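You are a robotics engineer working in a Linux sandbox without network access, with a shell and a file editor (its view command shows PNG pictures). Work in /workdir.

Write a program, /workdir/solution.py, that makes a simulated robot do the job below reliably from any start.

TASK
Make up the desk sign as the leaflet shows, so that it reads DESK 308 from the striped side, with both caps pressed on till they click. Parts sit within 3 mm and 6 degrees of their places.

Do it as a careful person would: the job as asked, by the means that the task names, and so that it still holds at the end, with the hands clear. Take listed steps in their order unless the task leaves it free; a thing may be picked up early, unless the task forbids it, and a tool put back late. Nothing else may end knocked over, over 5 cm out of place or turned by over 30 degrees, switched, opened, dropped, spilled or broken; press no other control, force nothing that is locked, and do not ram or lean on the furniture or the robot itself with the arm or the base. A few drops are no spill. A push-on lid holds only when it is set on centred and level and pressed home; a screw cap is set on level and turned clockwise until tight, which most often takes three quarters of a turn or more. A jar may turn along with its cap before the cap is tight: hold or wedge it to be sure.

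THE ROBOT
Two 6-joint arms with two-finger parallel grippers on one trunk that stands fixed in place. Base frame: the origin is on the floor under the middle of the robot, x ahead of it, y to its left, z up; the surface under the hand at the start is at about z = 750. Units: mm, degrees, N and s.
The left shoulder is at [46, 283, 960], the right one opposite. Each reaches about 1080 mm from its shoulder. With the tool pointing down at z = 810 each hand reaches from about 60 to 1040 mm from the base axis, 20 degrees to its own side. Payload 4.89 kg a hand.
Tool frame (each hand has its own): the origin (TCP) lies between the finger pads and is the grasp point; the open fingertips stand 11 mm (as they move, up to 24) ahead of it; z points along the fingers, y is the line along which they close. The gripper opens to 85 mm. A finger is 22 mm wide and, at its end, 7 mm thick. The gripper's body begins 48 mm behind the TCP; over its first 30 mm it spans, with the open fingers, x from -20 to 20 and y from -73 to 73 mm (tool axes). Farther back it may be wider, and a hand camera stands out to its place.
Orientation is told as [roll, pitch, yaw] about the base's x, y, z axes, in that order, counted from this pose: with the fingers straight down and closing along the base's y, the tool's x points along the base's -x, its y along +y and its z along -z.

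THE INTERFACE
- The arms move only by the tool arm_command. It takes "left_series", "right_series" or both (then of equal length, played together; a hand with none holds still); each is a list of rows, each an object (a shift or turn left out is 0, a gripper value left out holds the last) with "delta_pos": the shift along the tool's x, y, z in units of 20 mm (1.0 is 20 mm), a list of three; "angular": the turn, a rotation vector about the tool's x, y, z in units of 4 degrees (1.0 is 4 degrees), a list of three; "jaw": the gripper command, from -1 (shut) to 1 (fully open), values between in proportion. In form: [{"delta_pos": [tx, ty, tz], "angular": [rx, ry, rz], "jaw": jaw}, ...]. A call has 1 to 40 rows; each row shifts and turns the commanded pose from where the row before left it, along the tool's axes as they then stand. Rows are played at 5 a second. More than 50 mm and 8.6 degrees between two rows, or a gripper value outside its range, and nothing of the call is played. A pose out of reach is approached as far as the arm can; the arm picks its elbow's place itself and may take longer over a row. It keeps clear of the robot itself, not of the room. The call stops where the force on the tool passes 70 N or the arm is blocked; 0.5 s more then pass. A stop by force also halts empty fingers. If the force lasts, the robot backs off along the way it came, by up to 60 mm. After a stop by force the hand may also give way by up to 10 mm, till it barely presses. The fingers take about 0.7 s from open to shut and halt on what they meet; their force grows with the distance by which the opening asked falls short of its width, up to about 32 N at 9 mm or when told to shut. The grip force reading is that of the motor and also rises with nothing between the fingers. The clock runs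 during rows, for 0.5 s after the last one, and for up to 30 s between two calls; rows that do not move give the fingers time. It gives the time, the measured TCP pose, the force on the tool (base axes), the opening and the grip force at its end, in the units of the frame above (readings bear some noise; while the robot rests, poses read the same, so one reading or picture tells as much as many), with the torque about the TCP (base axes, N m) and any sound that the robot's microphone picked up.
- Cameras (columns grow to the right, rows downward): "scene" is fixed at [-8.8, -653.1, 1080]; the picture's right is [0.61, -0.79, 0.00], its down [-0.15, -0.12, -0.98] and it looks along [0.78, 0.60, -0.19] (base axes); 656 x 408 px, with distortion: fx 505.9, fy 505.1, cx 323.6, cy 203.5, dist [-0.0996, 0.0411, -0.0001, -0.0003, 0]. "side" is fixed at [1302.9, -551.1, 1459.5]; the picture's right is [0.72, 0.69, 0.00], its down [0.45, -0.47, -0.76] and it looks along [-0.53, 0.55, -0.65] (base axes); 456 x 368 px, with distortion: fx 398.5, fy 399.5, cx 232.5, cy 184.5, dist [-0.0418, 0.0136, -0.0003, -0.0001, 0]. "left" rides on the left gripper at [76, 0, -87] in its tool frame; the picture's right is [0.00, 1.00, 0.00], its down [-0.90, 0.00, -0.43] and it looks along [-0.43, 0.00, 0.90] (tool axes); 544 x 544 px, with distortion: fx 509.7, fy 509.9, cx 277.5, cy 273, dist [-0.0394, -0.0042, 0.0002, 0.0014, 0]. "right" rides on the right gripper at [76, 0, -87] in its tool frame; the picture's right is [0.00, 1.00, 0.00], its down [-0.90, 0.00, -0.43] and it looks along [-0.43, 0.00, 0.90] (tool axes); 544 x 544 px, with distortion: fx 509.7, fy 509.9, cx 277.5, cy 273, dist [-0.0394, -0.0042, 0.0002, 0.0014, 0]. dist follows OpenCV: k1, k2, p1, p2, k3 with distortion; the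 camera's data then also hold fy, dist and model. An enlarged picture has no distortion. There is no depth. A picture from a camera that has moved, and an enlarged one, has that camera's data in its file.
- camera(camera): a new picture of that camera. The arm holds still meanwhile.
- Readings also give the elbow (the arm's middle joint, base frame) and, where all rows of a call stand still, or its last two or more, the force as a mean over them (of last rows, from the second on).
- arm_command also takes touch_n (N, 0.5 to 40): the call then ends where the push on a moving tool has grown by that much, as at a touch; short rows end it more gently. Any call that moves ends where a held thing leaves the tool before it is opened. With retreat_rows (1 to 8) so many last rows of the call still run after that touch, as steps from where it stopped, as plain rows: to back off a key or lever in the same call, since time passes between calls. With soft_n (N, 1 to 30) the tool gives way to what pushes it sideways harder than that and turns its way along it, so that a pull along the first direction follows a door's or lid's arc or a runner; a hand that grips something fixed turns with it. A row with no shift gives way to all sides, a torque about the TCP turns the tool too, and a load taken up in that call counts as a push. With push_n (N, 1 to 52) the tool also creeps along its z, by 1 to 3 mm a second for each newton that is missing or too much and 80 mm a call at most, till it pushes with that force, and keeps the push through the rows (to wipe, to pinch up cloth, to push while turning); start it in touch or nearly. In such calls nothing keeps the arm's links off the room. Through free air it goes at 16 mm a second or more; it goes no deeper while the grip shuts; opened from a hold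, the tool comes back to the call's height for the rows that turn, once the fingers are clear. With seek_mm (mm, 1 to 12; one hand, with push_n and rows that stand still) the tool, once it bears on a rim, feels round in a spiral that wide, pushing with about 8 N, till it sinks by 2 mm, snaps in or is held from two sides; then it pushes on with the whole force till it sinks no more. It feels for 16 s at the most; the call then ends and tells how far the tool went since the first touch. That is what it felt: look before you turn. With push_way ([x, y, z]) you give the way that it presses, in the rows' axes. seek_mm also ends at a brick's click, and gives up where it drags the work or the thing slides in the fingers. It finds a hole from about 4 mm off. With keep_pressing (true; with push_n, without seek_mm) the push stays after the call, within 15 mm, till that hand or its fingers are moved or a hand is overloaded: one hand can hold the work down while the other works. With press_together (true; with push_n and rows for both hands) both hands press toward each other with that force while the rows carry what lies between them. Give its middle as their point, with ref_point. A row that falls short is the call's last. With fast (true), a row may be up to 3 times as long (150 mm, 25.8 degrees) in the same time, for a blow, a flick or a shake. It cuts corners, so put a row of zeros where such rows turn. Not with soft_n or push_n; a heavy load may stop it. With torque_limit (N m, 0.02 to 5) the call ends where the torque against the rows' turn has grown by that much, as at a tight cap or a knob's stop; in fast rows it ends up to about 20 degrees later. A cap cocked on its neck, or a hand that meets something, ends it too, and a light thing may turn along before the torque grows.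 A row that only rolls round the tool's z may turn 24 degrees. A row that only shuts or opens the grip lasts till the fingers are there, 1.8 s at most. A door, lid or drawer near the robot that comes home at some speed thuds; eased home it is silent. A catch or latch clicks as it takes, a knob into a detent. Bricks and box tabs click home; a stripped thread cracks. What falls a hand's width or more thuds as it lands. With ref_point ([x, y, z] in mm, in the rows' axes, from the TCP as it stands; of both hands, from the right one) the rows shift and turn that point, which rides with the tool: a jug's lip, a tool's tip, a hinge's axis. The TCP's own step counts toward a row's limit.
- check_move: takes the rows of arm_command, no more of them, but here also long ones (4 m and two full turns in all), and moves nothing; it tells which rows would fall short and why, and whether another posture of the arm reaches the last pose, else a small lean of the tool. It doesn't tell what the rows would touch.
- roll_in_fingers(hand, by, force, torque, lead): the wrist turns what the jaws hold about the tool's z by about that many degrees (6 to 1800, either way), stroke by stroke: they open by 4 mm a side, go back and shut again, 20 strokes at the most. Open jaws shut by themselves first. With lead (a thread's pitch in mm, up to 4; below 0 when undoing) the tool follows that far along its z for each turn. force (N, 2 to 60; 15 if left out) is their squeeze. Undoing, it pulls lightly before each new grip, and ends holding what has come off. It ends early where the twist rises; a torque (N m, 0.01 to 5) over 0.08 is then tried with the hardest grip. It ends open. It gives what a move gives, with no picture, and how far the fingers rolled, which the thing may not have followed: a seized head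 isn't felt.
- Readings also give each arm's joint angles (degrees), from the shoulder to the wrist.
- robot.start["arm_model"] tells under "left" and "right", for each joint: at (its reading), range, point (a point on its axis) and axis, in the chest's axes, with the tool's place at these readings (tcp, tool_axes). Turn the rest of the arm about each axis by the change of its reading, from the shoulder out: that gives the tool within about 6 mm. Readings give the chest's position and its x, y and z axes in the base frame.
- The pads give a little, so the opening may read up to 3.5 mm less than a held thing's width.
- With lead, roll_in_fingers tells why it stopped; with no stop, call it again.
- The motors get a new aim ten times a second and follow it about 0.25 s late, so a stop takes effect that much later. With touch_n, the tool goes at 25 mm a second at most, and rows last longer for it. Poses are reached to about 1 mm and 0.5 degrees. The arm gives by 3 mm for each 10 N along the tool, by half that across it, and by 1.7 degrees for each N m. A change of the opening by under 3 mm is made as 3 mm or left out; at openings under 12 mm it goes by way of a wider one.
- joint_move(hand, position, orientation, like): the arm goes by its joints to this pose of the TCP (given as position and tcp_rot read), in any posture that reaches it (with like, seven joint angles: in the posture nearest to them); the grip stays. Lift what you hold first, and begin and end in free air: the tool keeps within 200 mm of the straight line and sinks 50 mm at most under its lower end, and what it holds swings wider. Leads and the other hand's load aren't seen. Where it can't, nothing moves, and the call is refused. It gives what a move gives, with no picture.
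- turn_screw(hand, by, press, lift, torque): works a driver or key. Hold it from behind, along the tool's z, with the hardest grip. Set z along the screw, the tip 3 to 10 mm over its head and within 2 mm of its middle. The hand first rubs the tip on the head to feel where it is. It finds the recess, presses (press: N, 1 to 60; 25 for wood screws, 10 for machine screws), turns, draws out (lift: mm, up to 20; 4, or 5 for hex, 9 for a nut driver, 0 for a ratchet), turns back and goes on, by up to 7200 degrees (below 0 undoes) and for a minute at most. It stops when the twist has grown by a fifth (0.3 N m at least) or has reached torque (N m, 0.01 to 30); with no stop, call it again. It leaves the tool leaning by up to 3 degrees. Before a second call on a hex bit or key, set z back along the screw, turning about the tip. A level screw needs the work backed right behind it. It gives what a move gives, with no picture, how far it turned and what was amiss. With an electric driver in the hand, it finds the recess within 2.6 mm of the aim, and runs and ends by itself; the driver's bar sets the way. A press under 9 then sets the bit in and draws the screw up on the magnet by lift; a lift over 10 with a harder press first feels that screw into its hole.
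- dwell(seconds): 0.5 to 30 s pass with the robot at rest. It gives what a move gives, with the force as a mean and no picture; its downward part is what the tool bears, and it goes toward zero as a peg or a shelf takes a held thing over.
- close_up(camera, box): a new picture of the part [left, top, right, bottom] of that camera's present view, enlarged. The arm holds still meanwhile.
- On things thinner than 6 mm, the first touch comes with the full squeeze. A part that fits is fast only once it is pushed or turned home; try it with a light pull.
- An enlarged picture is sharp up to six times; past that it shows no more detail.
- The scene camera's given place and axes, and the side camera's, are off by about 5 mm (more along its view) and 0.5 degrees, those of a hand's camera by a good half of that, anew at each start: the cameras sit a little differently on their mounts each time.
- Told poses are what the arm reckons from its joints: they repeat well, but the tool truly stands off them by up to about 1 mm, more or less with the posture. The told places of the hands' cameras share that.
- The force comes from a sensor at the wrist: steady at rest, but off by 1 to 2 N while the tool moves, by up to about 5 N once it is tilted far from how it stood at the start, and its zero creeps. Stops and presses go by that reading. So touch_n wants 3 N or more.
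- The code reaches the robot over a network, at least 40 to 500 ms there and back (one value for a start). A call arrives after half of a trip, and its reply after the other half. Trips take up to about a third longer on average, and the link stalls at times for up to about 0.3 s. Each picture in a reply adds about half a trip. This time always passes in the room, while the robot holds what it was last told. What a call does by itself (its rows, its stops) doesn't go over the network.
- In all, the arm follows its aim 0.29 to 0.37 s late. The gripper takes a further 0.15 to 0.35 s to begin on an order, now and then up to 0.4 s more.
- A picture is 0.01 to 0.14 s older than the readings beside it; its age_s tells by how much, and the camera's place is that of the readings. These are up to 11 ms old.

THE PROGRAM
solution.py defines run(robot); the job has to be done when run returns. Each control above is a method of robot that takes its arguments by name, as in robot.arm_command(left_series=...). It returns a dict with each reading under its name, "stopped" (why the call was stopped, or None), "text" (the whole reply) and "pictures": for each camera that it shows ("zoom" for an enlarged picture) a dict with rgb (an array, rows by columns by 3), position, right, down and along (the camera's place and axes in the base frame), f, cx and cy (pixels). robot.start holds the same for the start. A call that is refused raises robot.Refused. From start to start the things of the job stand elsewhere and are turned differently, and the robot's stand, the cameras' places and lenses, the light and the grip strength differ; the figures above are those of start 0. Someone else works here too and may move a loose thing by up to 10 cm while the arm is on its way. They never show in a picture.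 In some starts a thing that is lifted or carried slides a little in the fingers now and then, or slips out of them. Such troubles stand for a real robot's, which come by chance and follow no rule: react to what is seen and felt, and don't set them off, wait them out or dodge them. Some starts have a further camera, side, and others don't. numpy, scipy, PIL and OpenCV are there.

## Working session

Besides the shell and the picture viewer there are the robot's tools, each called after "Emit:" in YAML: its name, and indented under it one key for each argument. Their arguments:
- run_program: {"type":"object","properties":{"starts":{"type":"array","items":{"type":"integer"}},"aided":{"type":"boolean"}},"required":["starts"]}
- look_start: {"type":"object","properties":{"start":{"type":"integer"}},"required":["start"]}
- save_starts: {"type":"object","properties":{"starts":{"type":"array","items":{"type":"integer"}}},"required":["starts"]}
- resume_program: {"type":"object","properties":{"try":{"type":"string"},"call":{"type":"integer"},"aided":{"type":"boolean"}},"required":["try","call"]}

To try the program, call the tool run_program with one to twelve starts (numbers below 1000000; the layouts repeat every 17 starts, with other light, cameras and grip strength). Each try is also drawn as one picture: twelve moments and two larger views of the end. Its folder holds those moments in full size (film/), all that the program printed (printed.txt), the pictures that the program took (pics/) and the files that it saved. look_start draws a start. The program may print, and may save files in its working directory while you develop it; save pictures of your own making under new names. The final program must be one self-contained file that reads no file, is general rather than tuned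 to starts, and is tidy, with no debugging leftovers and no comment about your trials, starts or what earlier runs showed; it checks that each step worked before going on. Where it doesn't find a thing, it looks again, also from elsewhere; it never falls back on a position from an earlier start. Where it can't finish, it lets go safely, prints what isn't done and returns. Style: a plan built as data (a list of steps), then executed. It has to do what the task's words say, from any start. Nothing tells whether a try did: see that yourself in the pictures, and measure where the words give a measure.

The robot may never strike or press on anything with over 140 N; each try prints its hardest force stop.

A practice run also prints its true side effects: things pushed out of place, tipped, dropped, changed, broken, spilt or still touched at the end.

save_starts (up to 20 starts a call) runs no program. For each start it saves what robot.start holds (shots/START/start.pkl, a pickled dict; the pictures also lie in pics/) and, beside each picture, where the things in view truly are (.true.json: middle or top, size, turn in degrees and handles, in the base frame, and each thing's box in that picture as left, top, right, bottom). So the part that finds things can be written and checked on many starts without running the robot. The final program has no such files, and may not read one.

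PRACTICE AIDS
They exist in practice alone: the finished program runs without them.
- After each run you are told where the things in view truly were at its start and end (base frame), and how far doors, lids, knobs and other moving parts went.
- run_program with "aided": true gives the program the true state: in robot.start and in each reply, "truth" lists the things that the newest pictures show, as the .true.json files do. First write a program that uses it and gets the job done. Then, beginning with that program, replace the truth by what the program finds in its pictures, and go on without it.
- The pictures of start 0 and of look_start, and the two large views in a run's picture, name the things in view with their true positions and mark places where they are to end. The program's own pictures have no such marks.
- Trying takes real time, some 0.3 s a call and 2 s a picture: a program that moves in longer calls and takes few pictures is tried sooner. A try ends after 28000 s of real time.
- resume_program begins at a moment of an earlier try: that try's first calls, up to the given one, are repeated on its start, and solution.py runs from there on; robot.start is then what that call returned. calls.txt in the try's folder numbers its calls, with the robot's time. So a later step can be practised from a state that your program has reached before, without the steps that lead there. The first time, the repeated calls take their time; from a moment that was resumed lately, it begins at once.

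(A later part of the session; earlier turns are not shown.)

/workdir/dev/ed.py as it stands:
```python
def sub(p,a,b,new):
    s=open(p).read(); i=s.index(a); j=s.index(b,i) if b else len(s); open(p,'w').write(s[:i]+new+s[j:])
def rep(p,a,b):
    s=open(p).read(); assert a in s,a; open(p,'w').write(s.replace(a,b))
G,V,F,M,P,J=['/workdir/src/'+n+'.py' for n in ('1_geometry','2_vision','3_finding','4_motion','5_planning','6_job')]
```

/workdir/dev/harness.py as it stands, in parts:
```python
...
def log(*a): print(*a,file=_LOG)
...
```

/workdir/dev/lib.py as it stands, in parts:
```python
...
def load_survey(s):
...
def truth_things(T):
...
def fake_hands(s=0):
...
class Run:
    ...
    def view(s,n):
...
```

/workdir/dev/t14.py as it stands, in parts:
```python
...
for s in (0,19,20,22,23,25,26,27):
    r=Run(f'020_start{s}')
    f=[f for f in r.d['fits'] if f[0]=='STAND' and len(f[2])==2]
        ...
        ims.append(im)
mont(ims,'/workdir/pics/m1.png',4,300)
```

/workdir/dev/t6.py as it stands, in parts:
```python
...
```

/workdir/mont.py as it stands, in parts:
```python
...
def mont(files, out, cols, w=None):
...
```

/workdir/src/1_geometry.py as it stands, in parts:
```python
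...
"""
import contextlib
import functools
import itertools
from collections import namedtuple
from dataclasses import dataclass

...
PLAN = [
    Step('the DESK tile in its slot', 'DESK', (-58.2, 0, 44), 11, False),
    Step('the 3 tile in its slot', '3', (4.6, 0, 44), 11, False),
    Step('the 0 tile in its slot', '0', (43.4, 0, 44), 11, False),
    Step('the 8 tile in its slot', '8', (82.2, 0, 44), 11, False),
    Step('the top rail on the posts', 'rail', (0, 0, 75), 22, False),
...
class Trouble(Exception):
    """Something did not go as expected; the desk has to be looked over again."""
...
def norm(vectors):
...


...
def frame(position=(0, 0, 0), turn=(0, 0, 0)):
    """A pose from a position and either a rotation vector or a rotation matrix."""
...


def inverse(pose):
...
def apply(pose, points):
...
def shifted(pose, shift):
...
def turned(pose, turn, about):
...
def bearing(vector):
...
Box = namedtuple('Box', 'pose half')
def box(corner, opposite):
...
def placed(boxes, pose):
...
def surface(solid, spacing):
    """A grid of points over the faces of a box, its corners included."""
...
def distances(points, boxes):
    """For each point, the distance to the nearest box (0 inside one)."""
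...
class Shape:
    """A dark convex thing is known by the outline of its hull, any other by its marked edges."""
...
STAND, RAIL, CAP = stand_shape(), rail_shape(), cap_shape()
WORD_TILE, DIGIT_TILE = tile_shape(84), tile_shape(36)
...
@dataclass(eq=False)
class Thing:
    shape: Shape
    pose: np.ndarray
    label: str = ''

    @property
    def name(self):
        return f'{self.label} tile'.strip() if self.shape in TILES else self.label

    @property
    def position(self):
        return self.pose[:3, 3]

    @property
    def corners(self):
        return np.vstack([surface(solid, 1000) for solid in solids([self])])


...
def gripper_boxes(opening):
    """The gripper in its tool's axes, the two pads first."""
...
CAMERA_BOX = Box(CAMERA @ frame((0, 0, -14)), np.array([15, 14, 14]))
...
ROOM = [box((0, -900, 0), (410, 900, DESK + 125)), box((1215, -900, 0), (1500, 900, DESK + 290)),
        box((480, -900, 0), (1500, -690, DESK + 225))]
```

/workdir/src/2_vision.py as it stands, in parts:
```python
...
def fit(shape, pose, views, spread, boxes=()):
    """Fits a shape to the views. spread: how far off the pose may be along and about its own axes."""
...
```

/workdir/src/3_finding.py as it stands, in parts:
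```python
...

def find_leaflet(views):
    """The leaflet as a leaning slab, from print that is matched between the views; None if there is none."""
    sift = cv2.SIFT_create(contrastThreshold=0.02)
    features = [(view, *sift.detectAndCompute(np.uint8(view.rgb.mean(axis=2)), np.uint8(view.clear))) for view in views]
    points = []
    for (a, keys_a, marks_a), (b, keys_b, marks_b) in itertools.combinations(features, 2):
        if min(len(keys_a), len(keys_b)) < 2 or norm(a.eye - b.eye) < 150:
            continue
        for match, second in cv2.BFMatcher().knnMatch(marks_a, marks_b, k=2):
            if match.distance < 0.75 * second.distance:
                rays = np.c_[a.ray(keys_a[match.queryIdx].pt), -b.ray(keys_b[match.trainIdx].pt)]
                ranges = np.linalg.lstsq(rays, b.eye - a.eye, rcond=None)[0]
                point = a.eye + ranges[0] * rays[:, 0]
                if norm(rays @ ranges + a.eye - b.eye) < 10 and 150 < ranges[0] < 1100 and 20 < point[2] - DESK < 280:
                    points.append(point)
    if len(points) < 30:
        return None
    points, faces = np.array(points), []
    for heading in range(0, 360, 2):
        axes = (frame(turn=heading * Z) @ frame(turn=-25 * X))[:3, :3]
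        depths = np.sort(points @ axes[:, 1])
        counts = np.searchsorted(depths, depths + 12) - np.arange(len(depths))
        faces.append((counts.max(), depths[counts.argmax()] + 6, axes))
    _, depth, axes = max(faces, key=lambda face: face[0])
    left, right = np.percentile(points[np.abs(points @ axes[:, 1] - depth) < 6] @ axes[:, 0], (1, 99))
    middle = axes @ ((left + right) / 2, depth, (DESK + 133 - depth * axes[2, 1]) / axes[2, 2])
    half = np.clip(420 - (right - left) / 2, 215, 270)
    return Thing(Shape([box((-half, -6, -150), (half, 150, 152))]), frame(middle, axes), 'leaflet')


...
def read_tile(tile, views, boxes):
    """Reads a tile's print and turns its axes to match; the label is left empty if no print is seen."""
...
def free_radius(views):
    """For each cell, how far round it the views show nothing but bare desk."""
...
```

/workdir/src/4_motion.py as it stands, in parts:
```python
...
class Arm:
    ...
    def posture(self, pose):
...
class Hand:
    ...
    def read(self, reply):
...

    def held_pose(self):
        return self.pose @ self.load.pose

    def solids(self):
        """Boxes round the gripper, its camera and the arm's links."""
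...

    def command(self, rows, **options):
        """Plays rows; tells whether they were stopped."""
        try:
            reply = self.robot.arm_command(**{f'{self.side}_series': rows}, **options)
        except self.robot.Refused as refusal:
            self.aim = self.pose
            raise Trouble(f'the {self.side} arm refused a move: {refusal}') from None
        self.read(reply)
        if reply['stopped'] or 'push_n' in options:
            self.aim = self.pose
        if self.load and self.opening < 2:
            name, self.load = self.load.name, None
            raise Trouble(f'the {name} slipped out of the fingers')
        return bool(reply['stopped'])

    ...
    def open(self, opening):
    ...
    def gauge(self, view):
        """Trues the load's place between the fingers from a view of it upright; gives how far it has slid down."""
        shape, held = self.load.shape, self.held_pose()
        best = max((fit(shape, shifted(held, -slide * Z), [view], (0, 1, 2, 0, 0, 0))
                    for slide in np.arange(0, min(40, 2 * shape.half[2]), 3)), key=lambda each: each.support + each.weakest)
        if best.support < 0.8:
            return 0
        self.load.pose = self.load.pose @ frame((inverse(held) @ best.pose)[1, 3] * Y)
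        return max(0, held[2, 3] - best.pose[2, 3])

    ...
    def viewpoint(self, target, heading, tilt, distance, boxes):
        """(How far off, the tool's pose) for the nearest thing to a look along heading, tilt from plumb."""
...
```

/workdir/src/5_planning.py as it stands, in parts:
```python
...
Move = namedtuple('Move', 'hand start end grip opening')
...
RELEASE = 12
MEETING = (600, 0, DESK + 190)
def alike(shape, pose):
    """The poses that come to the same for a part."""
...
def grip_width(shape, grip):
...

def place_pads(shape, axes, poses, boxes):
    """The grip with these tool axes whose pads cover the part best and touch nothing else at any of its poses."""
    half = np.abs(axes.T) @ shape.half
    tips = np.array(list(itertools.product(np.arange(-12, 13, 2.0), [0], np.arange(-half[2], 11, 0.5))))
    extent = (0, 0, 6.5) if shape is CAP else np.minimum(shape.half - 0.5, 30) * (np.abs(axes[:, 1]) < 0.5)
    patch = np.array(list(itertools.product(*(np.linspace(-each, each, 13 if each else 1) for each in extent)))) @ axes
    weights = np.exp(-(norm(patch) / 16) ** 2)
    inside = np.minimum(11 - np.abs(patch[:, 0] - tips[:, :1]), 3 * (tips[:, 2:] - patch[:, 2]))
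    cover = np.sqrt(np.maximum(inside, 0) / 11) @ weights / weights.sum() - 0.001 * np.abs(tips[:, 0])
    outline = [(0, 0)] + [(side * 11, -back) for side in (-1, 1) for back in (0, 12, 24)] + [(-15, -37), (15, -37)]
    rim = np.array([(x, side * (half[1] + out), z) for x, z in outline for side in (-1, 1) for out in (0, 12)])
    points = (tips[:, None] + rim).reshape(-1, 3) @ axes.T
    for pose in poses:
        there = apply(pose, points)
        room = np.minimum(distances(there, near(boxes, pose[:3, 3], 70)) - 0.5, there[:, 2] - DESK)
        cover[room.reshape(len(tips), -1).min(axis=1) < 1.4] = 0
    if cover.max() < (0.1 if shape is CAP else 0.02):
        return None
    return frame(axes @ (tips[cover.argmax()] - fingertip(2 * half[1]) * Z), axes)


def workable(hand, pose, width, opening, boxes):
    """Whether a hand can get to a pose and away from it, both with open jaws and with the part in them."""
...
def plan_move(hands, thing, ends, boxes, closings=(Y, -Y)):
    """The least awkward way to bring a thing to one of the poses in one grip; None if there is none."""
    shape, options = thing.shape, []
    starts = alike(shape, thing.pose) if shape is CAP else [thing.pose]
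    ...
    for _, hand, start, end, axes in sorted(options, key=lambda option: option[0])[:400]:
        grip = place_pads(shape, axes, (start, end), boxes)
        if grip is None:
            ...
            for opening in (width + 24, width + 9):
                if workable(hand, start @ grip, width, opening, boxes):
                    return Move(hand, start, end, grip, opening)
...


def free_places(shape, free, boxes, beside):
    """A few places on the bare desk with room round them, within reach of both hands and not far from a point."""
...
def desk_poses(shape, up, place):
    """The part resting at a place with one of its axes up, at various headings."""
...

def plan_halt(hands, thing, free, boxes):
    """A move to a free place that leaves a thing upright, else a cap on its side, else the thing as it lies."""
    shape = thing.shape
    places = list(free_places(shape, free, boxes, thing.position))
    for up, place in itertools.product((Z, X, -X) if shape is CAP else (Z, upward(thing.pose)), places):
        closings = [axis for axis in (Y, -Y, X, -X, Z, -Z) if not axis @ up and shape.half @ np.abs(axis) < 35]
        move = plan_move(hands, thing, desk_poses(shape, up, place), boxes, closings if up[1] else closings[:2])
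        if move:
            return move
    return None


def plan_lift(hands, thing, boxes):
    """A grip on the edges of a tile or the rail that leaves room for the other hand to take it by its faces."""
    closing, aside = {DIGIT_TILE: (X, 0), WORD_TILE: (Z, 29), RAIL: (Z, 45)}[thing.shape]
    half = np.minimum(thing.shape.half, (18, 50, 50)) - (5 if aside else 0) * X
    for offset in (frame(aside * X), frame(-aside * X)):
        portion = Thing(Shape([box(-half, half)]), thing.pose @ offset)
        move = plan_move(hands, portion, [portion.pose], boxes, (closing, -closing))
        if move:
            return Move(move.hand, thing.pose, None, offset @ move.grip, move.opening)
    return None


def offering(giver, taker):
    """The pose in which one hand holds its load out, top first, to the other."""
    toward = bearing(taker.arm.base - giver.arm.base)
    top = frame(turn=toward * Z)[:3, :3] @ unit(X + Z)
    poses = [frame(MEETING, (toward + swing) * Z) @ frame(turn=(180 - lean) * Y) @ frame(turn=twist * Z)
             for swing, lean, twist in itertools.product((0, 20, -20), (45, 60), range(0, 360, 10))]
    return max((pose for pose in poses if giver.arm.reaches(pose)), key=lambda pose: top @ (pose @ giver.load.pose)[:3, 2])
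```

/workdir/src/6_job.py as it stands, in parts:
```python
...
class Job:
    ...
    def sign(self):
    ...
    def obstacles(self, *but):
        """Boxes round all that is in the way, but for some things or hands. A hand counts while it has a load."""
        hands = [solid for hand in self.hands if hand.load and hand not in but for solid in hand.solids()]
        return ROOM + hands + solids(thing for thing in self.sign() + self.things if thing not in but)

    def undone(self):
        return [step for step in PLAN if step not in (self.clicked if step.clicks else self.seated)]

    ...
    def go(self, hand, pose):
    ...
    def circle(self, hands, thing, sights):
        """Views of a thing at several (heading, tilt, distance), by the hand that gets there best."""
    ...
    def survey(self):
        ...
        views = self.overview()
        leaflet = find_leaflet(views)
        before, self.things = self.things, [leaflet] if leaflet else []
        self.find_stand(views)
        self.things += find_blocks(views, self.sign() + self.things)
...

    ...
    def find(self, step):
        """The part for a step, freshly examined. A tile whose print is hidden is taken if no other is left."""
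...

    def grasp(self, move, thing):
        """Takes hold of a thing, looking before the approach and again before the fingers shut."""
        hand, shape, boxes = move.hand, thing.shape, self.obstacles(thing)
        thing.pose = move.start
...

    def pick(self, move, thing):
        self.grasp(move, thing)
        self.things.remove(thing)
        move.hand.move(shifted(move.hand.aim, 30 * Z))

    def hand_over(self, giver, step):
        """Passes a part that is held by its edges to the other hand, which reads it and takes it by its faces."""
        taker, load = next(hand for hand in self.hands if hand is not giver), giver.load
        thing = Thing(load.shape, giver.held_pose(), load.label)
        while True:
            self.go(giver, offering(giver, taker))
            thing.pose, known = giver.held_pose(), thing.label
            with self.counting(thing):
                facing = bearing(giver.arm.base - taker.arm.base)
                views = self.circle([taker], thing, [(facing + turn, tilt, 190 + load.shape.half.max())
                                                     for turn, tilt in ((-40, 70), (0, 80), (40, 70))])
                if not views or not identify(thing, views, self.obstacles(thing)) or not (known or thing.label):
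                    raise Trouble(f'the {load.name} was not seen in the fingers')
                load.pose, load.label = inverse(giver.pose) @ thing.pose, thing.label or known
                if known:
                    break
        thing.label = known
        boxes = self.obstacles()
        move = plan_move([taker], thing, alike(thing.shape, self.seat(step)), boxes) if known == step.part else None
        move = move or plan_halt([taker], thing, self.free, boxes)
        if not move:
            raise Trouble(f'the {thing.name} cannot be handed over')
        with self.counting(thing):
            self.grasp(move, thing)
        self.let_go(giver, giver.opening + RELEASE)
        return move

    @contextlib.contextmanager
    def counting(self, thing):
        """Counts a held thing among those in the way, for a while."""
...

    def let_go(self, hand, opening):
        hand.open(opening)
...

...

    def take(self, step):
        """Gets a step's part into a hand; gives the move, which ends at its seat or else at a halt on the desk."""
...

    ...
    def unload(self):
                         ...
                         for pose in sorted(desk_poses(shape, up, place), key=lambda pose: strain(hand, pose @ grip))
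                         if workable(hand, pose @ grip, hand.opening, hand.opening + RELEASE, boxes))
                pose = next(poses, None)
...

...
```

```bash
cd /workdir/dev && cat > e2.py <<'E'
from ed import *
rep(G,'import contextlib\n','')
sub(J,'    def pick(self','    def let_go(self','''    def pick(self, move, thing):
        self.grasp(move, thing, self.obstacles(thing))
        self.things.remove(thing)
        move.hand.move(shifted(move.hand.aim, 30 * Z))

    def show(self, giver, taker):
        """Holds the load out for the other hand's camera, to read it and to learn just how it is held."""
        self.go(giver, offering(giver, taker))
        thing, facing = giver.held(), bearing(giver.arm.base - taker.arm.base)
        sights = [(facing + turn, tilt, 190 + thing.shape.half[0]) for turn, tilt in ((-45, 65), (0, 78), (45, 65))]
        views = self.circle([taker], thing, sights)
        found = fit(thing.shape, thing.pose, views, (4, 4, 4, 4, 2, 4), giver.solids())
        if found.support < 0.45 or found.weakest < 0.3:
            raise Trouble(f'the {thing.name} was not seen in the fingers')
        thing.pose = found.pose
        if not thing.label:
            read_tile(thing, views, [])
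        giver.load = Thing(thing.shape, inverse(giver.pose) @ thing.pose, thing.label)

    def hand_over(self, giver, step):
        """Passes a part to the other hand; gives that hand's move."""
        taker = next(hand for hand in self.hands if hand is not giver)
        if not giver.load.label:
            self.show(giver, taker)
        self.show(giver, taker)
        thing, boxes = giver.held(), self.obstacles(giver) + giver.solids()
        move = self.plan_seating([taker], thing, step, boxes) or plan_halt([taker], thing, self.free, boxes)
        if not move:
            raise Trouble(f'the {thing.name} cannot be handed over')
        self.grasp(move, thing, boxes)
        self.let_go(giver, giver.opening + RELEASE)
        return move

''')
sub(J,'    def take(self','        if not move:\n            raise Trouble(f\'the {thing.name} cannot be gripped','''    def plan_seating(self, hands, thing, step, boxes):
        return plan_move(hands, thing, alike(thing.shape, self.seat(step)), boxes) if thing.label == step.part else None

    def take(self, step):
        """Gets a step's part into a hand; gives the move, which ends at its seat or else at a halt on the desk."""
        thing = self.find(step)
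        boxes = self.obstacles(thing)
        move = (self.plan_seating(self.hands, thing, step, boxes) or plan_lift(self.hands, thing, boxes)
                or plan_halt(self.hands, thing, self.free, boxes))
''')
sub(J,'        hands = [solid for hand in self.hands if hand.load','    def undone(self','''        laden = [hand for hand in self.hands if hand.load and hand not in but]
        things = self.sign() + self.things + [hand.held() for hand in laden]
        return ROOM + solids(each for each in things if each not in but) + [each for hand in laden for each in hand.solids()]

''')
rep(M,'''    def held_pose(self):
        return self.pose @ self.load.pose
''','''    def held(self):
        """The load, where it is now."""
        return Thing(self.load.shape, self.pose @ self.load.pose, self.load.label)
''')
for f in (M,J): open(f,'w').write(open(f).read().replace('held_pose()','held().pose')) if False else rep(f,'held_pose()','held().pose')
rep(J,'hand.held().pose[:2, 3]','hand.held().position[:2]')
rep(J,'if workable(hand, pose @ grip, hand.opening','if workable(hand, shifted(pose @ grip, 2 * Z), hand.opening')
sub(P,'def plan_halt(',None,'''def plan_halt(hands, thing, free, boxes):
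    """A move to a free place that leaves a thing upright, or else a quarter turn from upright."""
    shape = thing.shape
    places = list(free_places(shape, free, boxes, thing.position))
    for up, place in itertools.product({CAP: (Z, X, -X), RAIL: (Z, Y, -Y)}.get(shape, (Z, X, -X, Y, -Y)), places):
        edges = (Z, -Z, X, -X) if shape is DIGIT_TILE else (Z, -Z)
        move = plan_move(hands, thing, desk_poses(shape, up, place), boxes, edges if up[1] else (Y, -Y))
        if move:
            return move
    return None


def plan_lift(hands, thing, boxes):
    """For a fallen tile or rail, a grip that leaves its middle free for the other hand. The move has no end."""
    if thing.shape is CAP or thing.pose[2, 2] > 0.9:
        return None
    level = Y if abs(thing.pose[2, 1]) < 0.7 else Z
    closing, aside = {DIGIT_TILE: (X, 0), WORD_TILE: (Z, 29), RAIL: (level, 45)}[thing.shape]
    half = np.r_[13 if aside else 18, thing.shape.half[1:]]
    for offset in (frame(aside * X), frame(-aside * X)):
        portion = Thing(Shape([box(-half, half)]), thing.pose @ offset)
        move = plan_move(hands, portion, [portion.pose], boxes, (closing, -closing))
        if move:
            return Move(move.hand, thing.pose, None, offset @ move.grip, move.opening)
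    return None


def offering(giver, taker):
    """The pose in which one hand holds its load out to the other: top first, unless the fingers cover that."""
    toward = bearing(taker.arm.base - giver.arm.base)
    way = frame(turn=toward * Z)[:3, :3] @ (X + Z)
    first = giver.load.pose[:3, 2 if abs(giver.load.pose[2, 2]) < 0.8 else 1]
    poses = [frame(MEETING, (toward + swing) * Z) @ frame(turn=(180 - lean) * Y) @ frame(turn=twist * Z)
             for swing, lean, twist in itertools.product((0, 20, -20), (45, 60), range(0, 360, 10))]
    return max(filter(giver.arm.reaches, poses), key=lambda pose: way @ pose[:3, :3] @ first)
''')
E
python3 e2.py && cat > t15.py <<'E'
from lib import *
import time
H=fake_hands(); rng=np.random.default_rng(int(sys.argv[1]) if sys.argv[1:] else 0)
for s in range(0,17,2):
    vs,M,T=load_survey(s); th=truth_things(T); leaf=find_leaflet(vs); th.append(leaf); free=free_radius(vs)
    S=[t for t in th if t.label=='stand'][0]; out=[]; t0=time.time()
    for st in PLAN[:5]:
        seat=S.pose@frame(st.seat)
        t=[t for t in th if t.label==st.part][0]
        B=ROOM+solids([o for o in th if o is not t])
        while 1:
            up=[Y,-Y,-Z][rng.integers(3 if st.part=='rail' else 2)]
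            t.pose=turned(desk_poses(t.shape,up,c:=np.array([rng.uniform(550,950),rng.uniform(-300,300),750]))[0],rng.uniform(0,360)*Z,c)
            if distances(surface(solids([t])[0],5),B).min()>0: break
        m=plan_lift(H,t,B); txt=st.part+':'
        if not m: txt+='NOLIFT '+('halt' if plan_halt(H,t,free,B) else 'NOHALT')+f'{distances(surface(solids([t])[0],5),B).min():.0f}'
        else:
            g=m.hand; k=[h for h in H if h is not g][0]; g.load=Thing(t.shape,inverse(m.grip),t.label); g.opening=grip_width(t.shape,m.grip)
            g.pose=offering(g,k); h=g.held(); BB=B+g.solids()
            txt+=f"{g.side[0]}{lean(m.start@m.grip)} tw{g.arm.posture(g.pose).twist:.0f} "
            facing=bearing(g.arm.base-k.arm.base)
            txt+=str([round(min(999,k.viewpoint(h.position,facing+a,b,190+h.shape.half[0],BB)[0])) for a,b in ((-45,65),(0,78),(45,65))]).replace(' ','')
            m2=plan_move([k],h,alike(t.shape,seat),BB)
            if not m2: txt+='HALT'; m2=plan_halt([k],h,free,BB)
            txt+=f"{lean(m2.start@m2.grip)}/{lean(m2.end@m2.grip)}{(m2.grip@[0,0,24,1])[[0,2]].round()}" if m2 else 'NONE'
            g.load=None
        out.append(txt); t.pose=seat
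    print(s,' | '.join(out),round(time.time()-t0,1))
E
python3 t15.py
```

```text
0 DESK:l0 tw-16 [0,0,0]HALT45/5[  1. -11.] | 3:l0 tw-106 [0,0,0]HALT45/0[ -0. -11.] | 0:l0 tw-106 [0,0,0]57/40[-7.  1.] | 8:l0 tw74 [0,0,0]HALT45/0[ -0. -11.] | rail:l0 tw-16 [0,0,0]HALT45/0[ 0. -6.] 61.0
2 DESK:l0 tw-16 [0,0,0]45/5[  1. -11.] | 3:l15 tw-124 [0,0,0]51/35[6. 8.] | 0:l0 tw74 [0,0,0]45/0[ -0. -11.] | 8:l0 tw74 [0,0,0]45/0[  0. -11.] | rail:r0 tw16 [0,0,0]45/0[ -0. -11.] 1.7
4 DESK:l0 tw-16 [0,9,9]HALT45/5[  1. -11.] | 3:r0 tw106 [0,0,0]HALT45/0[  0. -11.] | 0:r5 tw-74 [0,0,0]HALT50/0[ -0. -11.] | 8:r0 tw106 [0,0,0]HALT45/0[  0. -11.] | rail:l60 tw74 [0,0,9]HALT30/30[-7. -0.] 27.0
6 DESK:r0 tw16 [0,0,0]HALT46/10[  2. -11.] | 3:r0 tw106 [0,0,0]52/30[-6. -7.] | 0:r0 tw-74 [0,0,0]45/5[ -1. -11.] | 8:l0 tw74 [0,0,0]HALT45/0[  0. -11.] | rail:l0 tw-16 [0,0,0]55/35[  4. -10.] 5.3
8 DESK:r0 tw-164 [0,0,0]45/5[  1. -11.] | 3:r0 tw-74 [0,0,0]45/0[ -0. -11.] | 0:l0 tw-106 [0,0,0]45/0[  0. -11.] | 8:l0 tw74 [0,0,0]45/0[  0. -11.] | rail:l0 tw164 [0,0,0]45/0[  0. -11.] 1.0
10 DESK:r0 tw16 [0,0,0]HALT50/25[  5. -10.] | 3:l0 tw74 [0,0,0]HALT45/0[  0. -11.] | 0:l0 tw74 [0,0,0]55/35[6. 8.] | 8:l0 tw-106 [0,0,0]HALT45/0[ -0. -11.] | rail:l0 tw-16 [0,0,0]HALT45/0[ 0. -6.] 32.2
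12 DESK:l0 tw-16 [0,0,0]HALT45/5[  1. -11.] | 3:l0 tw-106 [0,0,0]45/0[ -0. -11.] | 0:l0 tw-106 [0,0,0]45/0[  0. -11.] | 8:r0 tw-74 [0,0,0]45/0[  0. -11.] | rail:l0 tw164 [0,0,0]45/0[ -0. -11.] 2.2
14 DESK:r0 tw-164 [6,0,0]HALT45/5[  1. -11.] | 3:NOLIFT NOHALT5 | 0:r0 tw106 [0,0,0]HALT45/0[ -0. -11.] | 8:r0 tw-74 [0,0,0]HALT45/0[ -0. -11.] | rail:l20 tw-16 [0,0,0]HALT42/10[1. 0.] 46.4
16 DESK:l0 tw164 [0,0,0]HALT45/5[  1. -11.] | 3:l0 tw74 [0,0,0]HALT45/0[ -0. -11.] | 0:r0 tw-74 [0,0,0]47/15[ -3. -11.] | 8:l5 tw-106 [0,0,0]HALT40/0[ -0. -11.] | rail:r0 tw-164 [0,0,0]45/5[  1. -10.] 30.5
```

```bash
cd /workdir/dev && cat > e3.py <<'E'
from ed import *
rep(G,"""class Thing:
    shape: Shape
    pose: np.ndarray
    label: str = ''
""","""class Thing:
    \"\"\"label: what it is or what it reads, if that is known; holder: boxes round the hand that has it.\"\"\"
    shape: Shape
    pose: np.ndarray
    label: str = ''
    holder: list = field(default_factory=list)
""")
rep(G,'import dataclass','import dataclass, field')
sub(M,'    def held(self)','    def command(self','''    def held(self):
        """The load where it is now, with the gripper, camera and arm that hold it."""
        links = [Box(frame(point), np.full(3, 45)) for point in self.arm.posture(self.pose).links]
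        holder = placed(gripper_boxes(self.opening) + [CAMERA_BOX], self.pose) + links
        return Thing(self.load.shape, self.pose @ self.load.pose, self.load.label, holder)

''')
sub(J,'        laden = [hand for','    def undone(self','''        loads = [hand.held() for hand in self.hands if hand.load and hand not in but]
        things = [thing for thing in self.sign() + self.things + loads if thing not in but]
        return ROOM + solids(things) + [solid for load in loads for solid in load.holder]

''')
rep(J,'''    def grasp(self, move, thing):''','''    def grasp(self, move, thing, boxes):''')
rep(J,'''hand, shape, boxes = move.hand, thing.shape, self.obstacles(thing)''','''hand, shape = move.hand, thing.shape''')
rep(J,'(4, 4, 4, 4, 2, 4), giver.solids())','(4, 4, 4, 4, 2, 4), thing.holder)')
rep(J,'self.obstacles(giver) + giver.solids()','self.obstacles(giver)')
rep(J,'self.grasp(move, thing, boxes)','self.grasp(move, thing, boxes + thing.holder)')
rep(P,'def place_pads(shape, axes, poses, boxes):','def place_pads(shape, axes, settings):')
rep(P,'touch nothing else at any of its poses.','touch nothing else in any (pose, boxes).')
rep(P,'    for pose in poses:\n        there','    for pose, boxes in settings:\n        there')
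rep(P,'place_pads(shape, axes, (start, end), boxes)','place_pads(shape, axes, ((start, boxes + thing.holder), (end, boxes)))')
rep(P,'if workable(hand, start @ grip, width, opening, boxes):','if workable(hand, start @ grip, width, opening, boxes + thing.holder):')
E
python3 e3.py; sed -i 's/BB=B+g.solids()/BB=B/; s/190+h.shape.half\[0\],BB)/190+h.shape.half[0],BB+h.holder+solids([h]))/' t15.py; python3 t15.py
```

```text
0 DESK:l0 tw-16 [0,0,0]45/5[  1. -11.] | 3:l0 tw-106 [0,0,0]45/0[ -0. -11.] | 0:l0 tw-106 [0,0,0]45/0[ -0. -11.] | 8:l0 tw74 [0,0,0]45/0[ -0. -11.] | rail:l0 tw-16 [0,0,0]45/0[  0. -11.] 0.9
2 DESK:l0 tw-16 [0,0,0]45/5[  1. -11.] | 3:l15 tw-124 [0,0,0]51/35[6. 8.] | 0:l0 tw74 [0,0,0]45/0[ -0. -11.] | 8:l0 tw74 [0,0,0]45/0[  0. -11.] | rail:r0 tw16 [0,0,0]45/0[ -0. -11.] 1.7
4 DESK:l0 tw-16 [0,9,9]HALT45/5[  1. -11.] | 3:r0 tw106 [0,0,0]HALT45/0[  0. -11.] | 0:r5 tw-74 [0,0,0]HALT50/0[ -0. -11.] | 8:r0 tw106 [0,0,0]HALT45/0[  0. -11.] | rail:l60 tw74 [0,0,9]HALT30/30[-7. -0.] 4.1
6 DESK:r0 tw16 [0,0,0]45/5[  1. -11.] | 3:r0 tw106 [0,0,0]45/0[  0. -11.] | 0:r0 tw-74 [0,0,0]45/0[ -0. -11.] | 8:l0 tw74 [0,0,0]45/0[  0. -11.] | rail:l0 tw-16 [0,0,0]45/0[ -0. -11.] 0.9
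8 DESK:r0 tw-164 [0,0,0]45/5[  1. -11.] | 3:r0 tw-74 [0,0,0]45/0[ -0. -11.] | 0:l0 tw-106 [0,0,0]45/0[  0. -11.] | 8:l0 tw74 [0,0,0]45/0[  0. -11.] | rail:l0 tw164 [0,0,0]45/0[  0. -11.] 1.0
10 DESK:r0 tw16 [0,0,0]HALT45/5[  1. -11.] | 3:l0 tw74 [0,0,0]45/0[  0. -11.] | 0:l0 tw74 [0,0,0]45/0[  0. -11.] | 8:l0 tw-106 [0,0,0]45/0[ -0. -11.] | rail:l0 tw-16 [0,0,0]45/0[  0. -11.] 2.5
12 DESK:l0 tw-16 [0,0,0]HALT45/5[  1. -11.] | 3:l0 tw-106 [0,0,0]45/0[ -0. -11.] | 0:l0 tw-106 [0,0,0]45/0[  0. -11.] | 8:r0 tw-74 [0,0,0]45/0[  0. -11.] | rail:l0 tw164 [0,0,0]45/0[ -0. -11.] 2.2
14 DESK:r0 tw-164 [6,0,0]HALT45/5[  1. -11.] | 3:NOLIFT NOHALT5 | 0:r0 tw106 [0,0,0]HALT45/5[ -1. -11.] | 8:r0 tw-74 [0,0,0]HALT45/5[ -1. -11.] | rail:l20 tw-16 [0,0,0]HALT42/10[1. 0.] 24.2
16 DESK:l0 tw164 [0,0,0]45/5[  1. -11.] | 3:l0 tw74 [0,0,0]45/0[ -0. -11.] | 0:r0 tw-74 [0,0,0]45/0[  0. -11.] | 8:l5 tw-106 [0,0,0]40/0[ -0. -11.] | rail:r0 tw-164 [0,0,0]45/0[  0. -11.] 0.9
```

```bash
cd /workdir/dev && cat > e4.py <<'E'
from ed import *
rep(P,'''    for offset in (frame(aside * X), frame(-aside * X)):
        portion = Thing(Shape([box(-half, half)]), thing.pose @ offset)
        move = plan_move(hands, portion, [portion.pose], boxes, (closing, -closing))
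        if move:
            return Move(move.hand,''','''    for hand, offset in itertools.product(hands, (frame(aside * X), frame(-aside * X))):
        portion = Thing(Shape([box(-half, half)]), thing.pose @ offset)
        move = plan_move([hand], portion, [portion.pose], boxes, (closing, -closing))
        if move:
            return Move(hand,''')
rep(J,'''        move = (self.plan_seating(self.hands, thing, step, boxes) or plan_lift(self.hands, thing, boxes)''','''        farther_first = sorted(self.hands, key=lambda hand: -norm(hand.arm.base - self.seat(step)[:3, 3]))
        move = (self.plan_seating(self.hands, thing, step, boxes) or plan_lift(farther_first, thing, boxes)''')
E
python3 e4.py; sed -i 's/m=plan_lift(H,t,B)/m=plan_lift(sorted(H,key=lambda h:-norm(h.arm.base-seat[:3,3])),t,B)/; s/print(s,/print(s,S.position[:2],/' t15.py; python3 t15.py; python3 t6.py
```

```text
0 [661.  10.] DESK:r0 tw-164 [0,0,0]45/5[  1. -11.] | 3:l0 tw-106 [0,0,0]45/0[ -0. -11.] | 0:l0 tw-106 [0,0,0]45/0[ -0. -11.] | 8:l0 tw74 [0,0,0]45/0[ -0. -11.] | rail:r10 tw-164 [0,0,0]45/0[ -0. -11.] 0.9
2 [780. -68.] DESK:l0 tw-16 [0,0,0]45/5[  1. -11.] | 3:l15 tw-124 [0,0,0]51/35[6. 8.] | 0:l0 tw74 [0,0,0]45/0[ -0. -11.] | 8:l0 tw74 [0,0,0]45/0[  0. -11.] | rail:l0 tw164 [0,0,0]45/0[  0. -11.] 1.5
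4 [891.  24.] DESK:l0 tw-16 [0,9,9]HALT45/5[  1. -11.] | 3:r0 tw106 [0,0,0]HALT45/0[  0. -11.] | 0:r5 tw-74 [0,0,0]HALT50/0[ -0. -11.] | 8:r0 tw106 [0,0,0]HALT45/0[  0. -11.] | rail:l60 tw74 [0,0,9]HALT30/30[-7. -0.] 4.0
6 [651.  33.] DESK:l0 tw164 [0,0,0]45/5[  1. -11.] | 3:r0 tw106 [0,0,0]45/0[  0. -11.] | 0:r0 tw-74 [0,0,0]45/0[ -0. -11.] | 8:r15 tw-74 [0,0,0]45/0[ -0. -11.] | rail:r15 tw16 [0,0,0]43/20[  4. -10.] 1.6
8 [816. -11.] DESK:r0 tw-164 [0,0,0]45/5[  1. -11.] | 3:l0 tw-106 [0,0,0]45/0[  0. -11.] | 0:l0 tw-106 [0,0,0]45/0[  0. -11.] | 8:l0 tw74 [0,0,0]45/0[  0. -11.] | rail:l0 tw164 [0,0,0]45/0[  0. -11.] 0.8
10 [709.  87.] DESK:r0 tw16 [0,0,0]HALT45/5[  1. -11.] | 3:r30 tw88 [0,0,0]HALTNONE | 0:r0 tw-74 [0,0,0]45/0[ -0. -11.] | 8:r0 tw106 [0,0,0]45/0[  0. -11.] | rail:r20 tw-164 [0,0,0]45/0[ -0. -11.] 73.6
12 [837.  37.] DESK:r30 tw-164 [0,0,0]HALTNONE | 3:r10 tw88 [0,0,0]57/40[-7.  4.] | 0:r5 tw106 [0,0,0]40/0[ -0. -11.] | 8:r0 tw-74 [0,0,0]45/0[  0. -11.] | rail:r0 tw-164 [0,0,0]45/0[  0. -11.] 86.3
14 [852.  33.] DESK:l10 tw-16 [0,0,0]HALT44/15[  3. -10.] | 3:NOLIFT NOHALT5 | 0:r0 tw106 [0,0,0]HALT45/5[ -1. -11.] | 8:r0 tw-74 [0,0,0]HALT45/5[ -1. -11.] | rail:r20 tw-164 [0,0,0]HALT42/10[1. 0.] 25.8
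16 [676.   7.] DESK:l0 tw164 [0,0,0]45/5[  1. -11.] | 3:r0 tw-74 [0,0,0]45/0[  0. -11.] | 0:r0 tw-74 [0,0,0]45/0[  0. -11.] | 8:l5 tw-106 [0,0,0]40/0[ -0. -11.] | rail:r0 tw-164 [0,0,0]45/0[  0. -11.] 0.8
0 DESK:r0/-79,-22[ -0.  -10.6] 3:r0/-84,-24[ -0.  -10.6] 0:l0/-84,-76[ -0.  -10.6] 8:l0/-76,-79[ -0.  -10.6] rail:r0/-68,-24[ 0.  -5.5] cap:l0/-3,-5[-0.  -5.8] cap:r0/9,2[ 0.  -5.8] 1.0
1 DESK:r0/95,74 3:r0/90,67 0:l0/100,19 8:r0/-27,-121 rail:l0/-80,20 cap:r0/7,-10 cap:r0/-10,-4 0.9
2 DESK:r0/73,-32 3:r0/68,-29 0:l0/97,-69 8:l0/105,-66 rail:r30/-79,-31[-6.9 -0. ] cap:r0/7,-4 cap:l0/12,-5 1.0
3 DESK:r0/82,87 3:r0/76,83 0:HALT(l0 [578. 110.])r0/65,80 8:l35/61,42[6.4 8.3] rail:r0/-35,83 cap:r0/26,0 cap:r0/0,-15 1.8
4 DESK:HALT(r0 [ 610. -226.])NONE 3:HALT(r0 [578.  78.])NONE 0:NONE 8:HALT(l10 [578.  94.])NONE rail:HALT(r25 [642. 302.])NONE cap:HALT(l45 [578.  30.])NONE cap:NONE 97.8
5 DESK:r0/76,24 3:r5/72,23 0:l5/117,-16 8:l10/126,-15 rail:l0/-27,-16 cap:r0/-4,-4 cap:l20/12,16[ 5. -2.] 1.3
6 DESK:r0/76,-97 3:r0/71,-93 0:l0/-86,40 8:l0/-79,42 rail:l0/-83,38 cap:l0/6,3 cap:l0/3,14 0.9
7 DESK:r10/-116,2 3:r0/-117,2 0:l10/-63,-38 8:l0/-53,-38 rail:r0/-76,2 cap:r25/-5,2[-5.  -1.2] cap:r0/-15,2 1.1
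8 DESK:r5/-87,-20 3:r0/-91,-21 0:l0/-111,-63 8:l0/-104,-66 rail:l0/-72,-61 cap:r15/-5,-19[ 2.8 -2.9] cap:l5/5,-8 1.1
9 DESK:HALT(r0 [578. -82.])NONE 3:r0/-84,7 0:l0/-80,-33 8:l0/-71,-35 rail:r0/23,7 cap:HALT(r5 [626. -18.])NONE cap:r0/-5,8 7.5
10 DESK:NONE 3:NONE 0:l0/-68,72 8:l0/-61,75 rail:l0/85,68 cap:l0/-8,1 cap:l0/1,-13 47.1
11 DESK:r0/-122,-41 3:r0/-126,-44 0:l0/-86,-92 8:l0/-79,-96 rail:r0/54,-43 cap:r5/9,-9 cap:l0/10,-8 1.0
12 DESK:r10/-69,20 3:r0/-72,21 0:l0/-64,-19 8:l0/-57,-20 rail:l0/70,-18 cap:r25/-15,-12[ 5.  -1.2] cap:r0/4,-6 1.0
13 DESK:r0/88,-80 3:r5/85,-77 0:l10/-102,72 8:HALT(l0 [562. 142.])r20/73,-76[4.1 0.3] rail:r5/-65,-77 cap:r0/-8,7 cap:l0/11,13 2.3
14 DESK:HALT(r0 [ 642. -194.])NONE 3:HALT(r5 [ 658. -162.])NONE 0:NONE 8:HALT(l20 [562. 174.])NONE rail:HALT(r0 [ 658. -322.])NONE cap:NONE cap:NONE 111.1
15 DESK:r0/-93,-1 3:r0/-100,-1 0:HALT(l0 [530.  62.])r0/-116,-1 8:HALT(l0 [546. 110.])r0/-113,-1 rail:r0/-43,-1 cap:r10/3,-1 cap:r0/7,-1 2.3
16 DESK:r0/53,-43 3:r0/49,-39 0:l0/52,-84 8:l0/59,-81 rail:l5/78,-89 cap:r0/-15,14 cap:l0/-6,11 1.1
```

```bash
cd /workdir/dev && cat > t16.py <<'E'
from lib import *
for s in range(17):
    vs,M,T=load_survey(s); leaf=find_leaflet(vs)
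    print(s,len(vs),leaf.position.round(),round(bearing(leaf.pose[:3,0])),leaf.shape.half[0].round(),[(t['name'],t['centre'],t.get('yaw')) for t in T if 'leaf' in t['name'] or 'stand' in t['name']])
E
python3 t16.py; grep -h "leaflet" ../runs/0{17,20}_start*/log.txt | cut -c1-100 | head -0; for r in 017_start21 020_start26 020_start27 020_start19 020_start0; do echo $r; grep leaflet ../runs/$r/log.txt | cut -c1-100; done
```

```text
0 8 [1028.   62.  883.] -94 215.0 [('sign stand', [661.0, 10.0, 795.0], -131.0), ('desk sign leaflet', [1078.0, 239.0, 883.0], -93.0)]
1 8 [1030.  150.  883.] -84 242.0 [('sign stand', [527.0, -291.0, 795.0], -68.0), ('desk sign leaflet', [1057.0, 138.0, 883.0], -87.0)]
2 8 [1128.  256.  883.] -90 244.0 [('sign stand', [780.0, -68.0, 795.0], 46.0)]
3 8 [1002.  189.  883.] -88 230.0 [('sign stand', [844.0, -119.0, 795.0], -71.0), ('desk sign leaflet', [1038.0, 192.0, 883.0], -89.0)]
4 8 [937.  52. 883.] 80 215.0 [('sign stand', [891.0, 24.0, 795.0], 110.0), ('desk sign leaflet', [1099.0, 288.0, 883.0], -92.0)]
5 8 [1045.  272.  883.] -98 215.0 [('sign stand', [846.0, 34.0, 795.0], -1.0), ('desk sign leaflet', [1086.0, 356.0, 883.0], -98.0)]
6 8 [1054.  253.  883.] -84 228.0 [('sign stand', [651.0, 33.0, 795.0], 120.0), ('desk sign leaflet', [1089.0, 258.0, 883.0], -84.0)]
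7 8 [1073.  365.  883.] -82 270.0 [('sign stand', [885.0, -78.0, 795.0], -168.0), ('desk sign leaflet', [1106.0, 309.0, 883.0], -83.0)]
8 8 [1053.  300.  883.] -82 270.0 [('sign stand', [816.0, -11.0, 795.0], -140.0), ('desk sign leaflet', [1096.0, 246.0, 883.0], -82.0)]
9 8 [970.  76. 883.] -102 215.0 [('sign stand', [850.0, -61.0, 795.0], -171.0), ('desk sign leaflet', [1078.0, 363.0, 883.0], -104.0)]
10 8 [ 922. -155.  883.] -54 243.0 [('sign stand', [709.0, 87.0, 795.0], 95.0)]
11 8 [1040.  390.  883.] -76 265.0 [('sign stand', [696.0, 112.0, 795.0], -106.0), ('desk sign leaflet', [1077.0, 365.0, 883.0], -74.0)]
12 8 [1058.  367.  883.] -74 270.0 [('sign stand', [837.0, 37.0, 795.0], -179.0), ('desk sign leaflet', [1096.0, 345.0, 883.0], -77.0)]
13 8 [1044.  279.  883.] -90 235.0 [('sign stand', [890.0, -44.0, 795.0], 92.0), ('desk sign leaflet', [1078.0, 274.0, 883.0], -91.0)]
14 8 [924.  57. 883.] 80 215.0 [('sign stand', [852.0, 33.0, 795.0], 53.0), ('desk sign leaflet', [1105.0, 252.0, 883.0], -82.0)]
15 8 [995. 245. 883.] -90 234.0 [('sign stand', [869.0, -198.0, 795.0], -173.0), ('desk sign leaflet', [1032.0, 248.0, 883.0], -90.0)]
16 8 [1102.  340.  883.] -88 270.0 [('sign stand', [676.0, 7.0, 795.0], 64.0)]
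017_start21
      TRUE desk sign leaflet (1099.0, 287.0, 883.0) -92.0 0
   thing < leaflet [1072.1  283.3  883. ][-90.   0. -25.]> [241.2  78.  151. ]
020_start26
      TRUE desk sign leaflet (1077.0, 363.0, 883.0) -104.0 0
   thing < leaflet [978.8  80.4 883. ][-104.    0.  -25.]> [215.  78. 151.]
   thing < leaflet [979.6  74.8 883. ][-104.    0.  -25.]> [215.  78. 151.]
   thing < leaflet [984.6 103.1 883. ][-104.    0.  -25.]> [215.  78. 151.]
      TRUE desk sign leaflet (1098.0, 355.0, 883.0) -106.0 0
020_start27
      TRUE desk sign leaflet (1146.0, 330.0, 883.0) -85.0 0
   thing < leaflet [1116.3  339.   883. ][-84.   0. -25.]> [237.4  78.  151. ]
   thing < leaflet [1117.8  316.   883. ][-86.   0. -25.]> [215.  78. 151.]
   thing < leaflet [1119.3  332.   883. ][-84.   0. -25.]> [233.7  78.  151. ]
   thing < leaflet [1117.5  329.3  883. ][-84.   0. -25.]> [234.4  78.  151. ]
   thing < leaflet [1114.9  331.6  883. ][-84.   0. -25.]> [235.1  78.  151. ]
020_start19
      TRUE desk sign leaflet (1152.0, 246.0, 883.0) -90.0 0
   thing < leaflet [1121.6  253.   883. ][-90.   0. -25.]> [229.3  78.  151. ]
   thing < leaflet [1120.3  242.7  883. ][-88.   0. -25.]> [229.  78. 151.]
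   thing < leaflet [1123.2  251.   883. ][-90.   0. -25.]> [228.5  78.  151. ]
020_start0
      TRUE desk sign leaflet (1078.0, 239.0, 883.0) -93.0 0
   thing < leaflet [1039.9  115.   883. ][-94.   0. -25.]> [215.  78. 151.]
   thing < leaflet [1048.8  238.1  883. ][-92.   0. -25.]> [230.  78. 151.]
```

```bash
cd /workdir/dev && cat >> lib.py <<'E'
def surveys(name):
    r=Run(name); return [[r.view(n) for n in g] for g in sorted(set(tuple(f[2]) for f in r.d['fits'] if len(f[2])>=12))]
def truth_log(name):
    import re; out=[]; n=0
    for l in open(sorted(glob.glob(f'/workdir/runs/*{name}'))[-1]+'/log.txt'):
        if m:=re.match(r'\s+#(\d+)',l): n=int(m[1])
        if m:=re.match(r'\s+TRUE (.*) \((.*)\) (\S+) (\S+)',l): out.append((n,m[1],np.array(eval(m[2])),eval(m[3]),eval(m[4])))
    return out
E
cat > t16.py <<'E'
from lib import *
import inspect
src=open('/workdir/src/3_finding.py').read(); a=src.index('def find_leaflet'); b=src.index('    if len(points) < 30')
exec(src[a:b].replace('find_leaflet','cloud')+'    return np.array(points)')
D={}
for s in range(17):
    vs,M,T=load_survey(s); t=[t for t in T if 'leaf' in t['name']]; D[s]=(cloud(vs),(np.array(t[0]['centre']),t[0]['yaw']) if t else None)
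for s in (0,19,20,22,23,25,26,27):
    t=[t for t in truth_log(f'020_start{s}') if 'leaf' in t[1]][0]
    for i,vs in enumerate(surveys(f'020_start{s}')): D[f'{s}.{i}']=(cloud(vs),(t[2],t[3]))
pickle.dump(D,open('clouds.pkl','wb'))
ims=[]
for k in (4,10,14,'0.0','26.0','26.1','20.0','22.0'):
    P,t=D[k]; im=np.full((400,400,3),255,np.uint8); q=lambda p:(int(200-p[1]/3.5),int(400-(p[0]-100)/3.5))
    for p in P: cv2.circle(im,q(p),1,(0,0,255) if p[2]<830 else (255,0,0),-1)
    if t: cv2.circle(im,q(t[0]),5,(0,160,0),2)
    cv2.putText(im,f'{k} {len(P)} {(P[:,2]>830).sum()}',(5,15),0,.5,(0,0,0)); ims.append(im[:300])
mont(ims,'/workdir/pics/m1.png',4,330)
E
python3 t16.py
```

```text
(no output)
```

View /workdir/pics/m1.png

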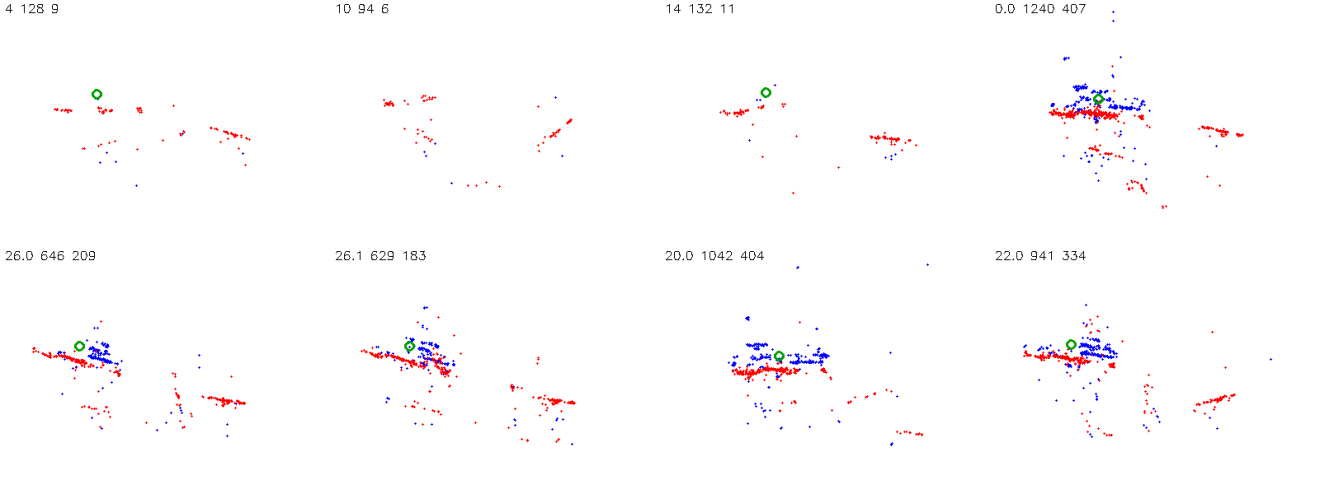

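```bash
cd /workdir/dev && cat > e5.py <<'E'
from ed import *
rep(F,'''def find_leaflet(views):
    """The leaflet as a leaning slab, from print that is matched between the views; None if there is none."""''','''def raised_print(views):
    """Points above the desk at which print is matched between two views."""''')
sub(F,'    if len(points) < 30:','    middle = axes @','''    return np.array(points)


def densest(values, width):
    """For each value, whether it is among the most that lie within that width of one another."""
    ordered = np.sort(values)
    first = ordered[(np.searchsorted(ordered, ordered + width) - np.arange(len(values))).argmax()]
    return (values >= first) & (values < first + width)


def find_leaflet(points):
    """The leaflet as a leaning slab through points of its print; a list of one or none."""
    if len(points) < 100:
        return []
    faces = []
    for heading in range(0, 360, 2):
        axes = (frame(turn=heading * Z) @ frame(turn=-25 * X))[:3, :3]
        face = points[densest(points @ axes[:, 0], 390)] @ axes
        faces.append((face[densest(face[:, 1], 12)], axes))
    face, axes = max(faces, key=lambda each: len(each[0]))
    depth, (left, right) = face[:, 1].mean(), np.percentile(face[:, 0], (1, 99))
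''')
rep(F,"return Thing(Shape([box((-half, -6, -150), (half, 150, 152))]), frame(middle, axes), 'leaflet')","return [Thing(Shape([box((-half, -6, -150), (half, 150, 152))]), frame(middle, axes), 'leaflet')]")
rep(J,'''        leaflet = find_leaflet(views)
        before, self.things = self.things, [leaflet] if leaflet else []
''','''        before, self.things = self.things, find_leaflet(raised_print(views))
''')
E
python3 e5.py; cat > t17.py <<'E'
from lib import *
D=pickle.load(open('clouds.pkl','rb'))
for k,(P,t) in D.items():
    if not isinstance(k,str): continue
    l=find_leaflet(P)[0]; d=apply(inverse(frame(t[0],t[1]*Z)),l.position)
    print(k,len(P),d.round(),round(bearing(l.pose[:3,0])-t[1]),l.shape.half[0].round())
E
python3 t17.py; grep -h -A8 leaflet ../shots/0/pics/*side*.true.json | head -30 | tr -d '\n ' | cut -c1-400
```

```text
0.0 1240 [ -6. -29.   0.] 1 231.0
0.1 1033 [  2. -30.   0.] 1 231.0
19.0 544 [ -8. -30.   0.] 0 230.0
19.1 443 [ -1. -31.   0.] 0 233.0
19.2 472 [ -5. -29.   0.] 0 229.0
20.0 1042 [ -5. -29.   0.] 1 230.0
22.0 941 [  7. -30.  -0.] 1 236.0
23.0 760 [ -6. -30.   0.] 0 229.0
25.0 946 [ -7. -29.  -0.] 0 229.0
26.0 646 [  5. -27.   0.] 0 232.0
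26.1 629 [ 14. -30.   0.] 0 234.0
26.2 465 [ 30. -27.   0.] 2 260.0
26.3 714 [  8. -27.   0.] 0 234.0
27.0 601 [  1. -30.   0.] -1 232.0
27.1 564 [ -3. -31.  -0.] -1 229.0
27.2 390 [ -7. -28.   0.] 1 236.0
27.3 628 [ -2. -29.   0.] 1 234.0
27.4 477 [ -4. -31.   0.] 1 235.0
```

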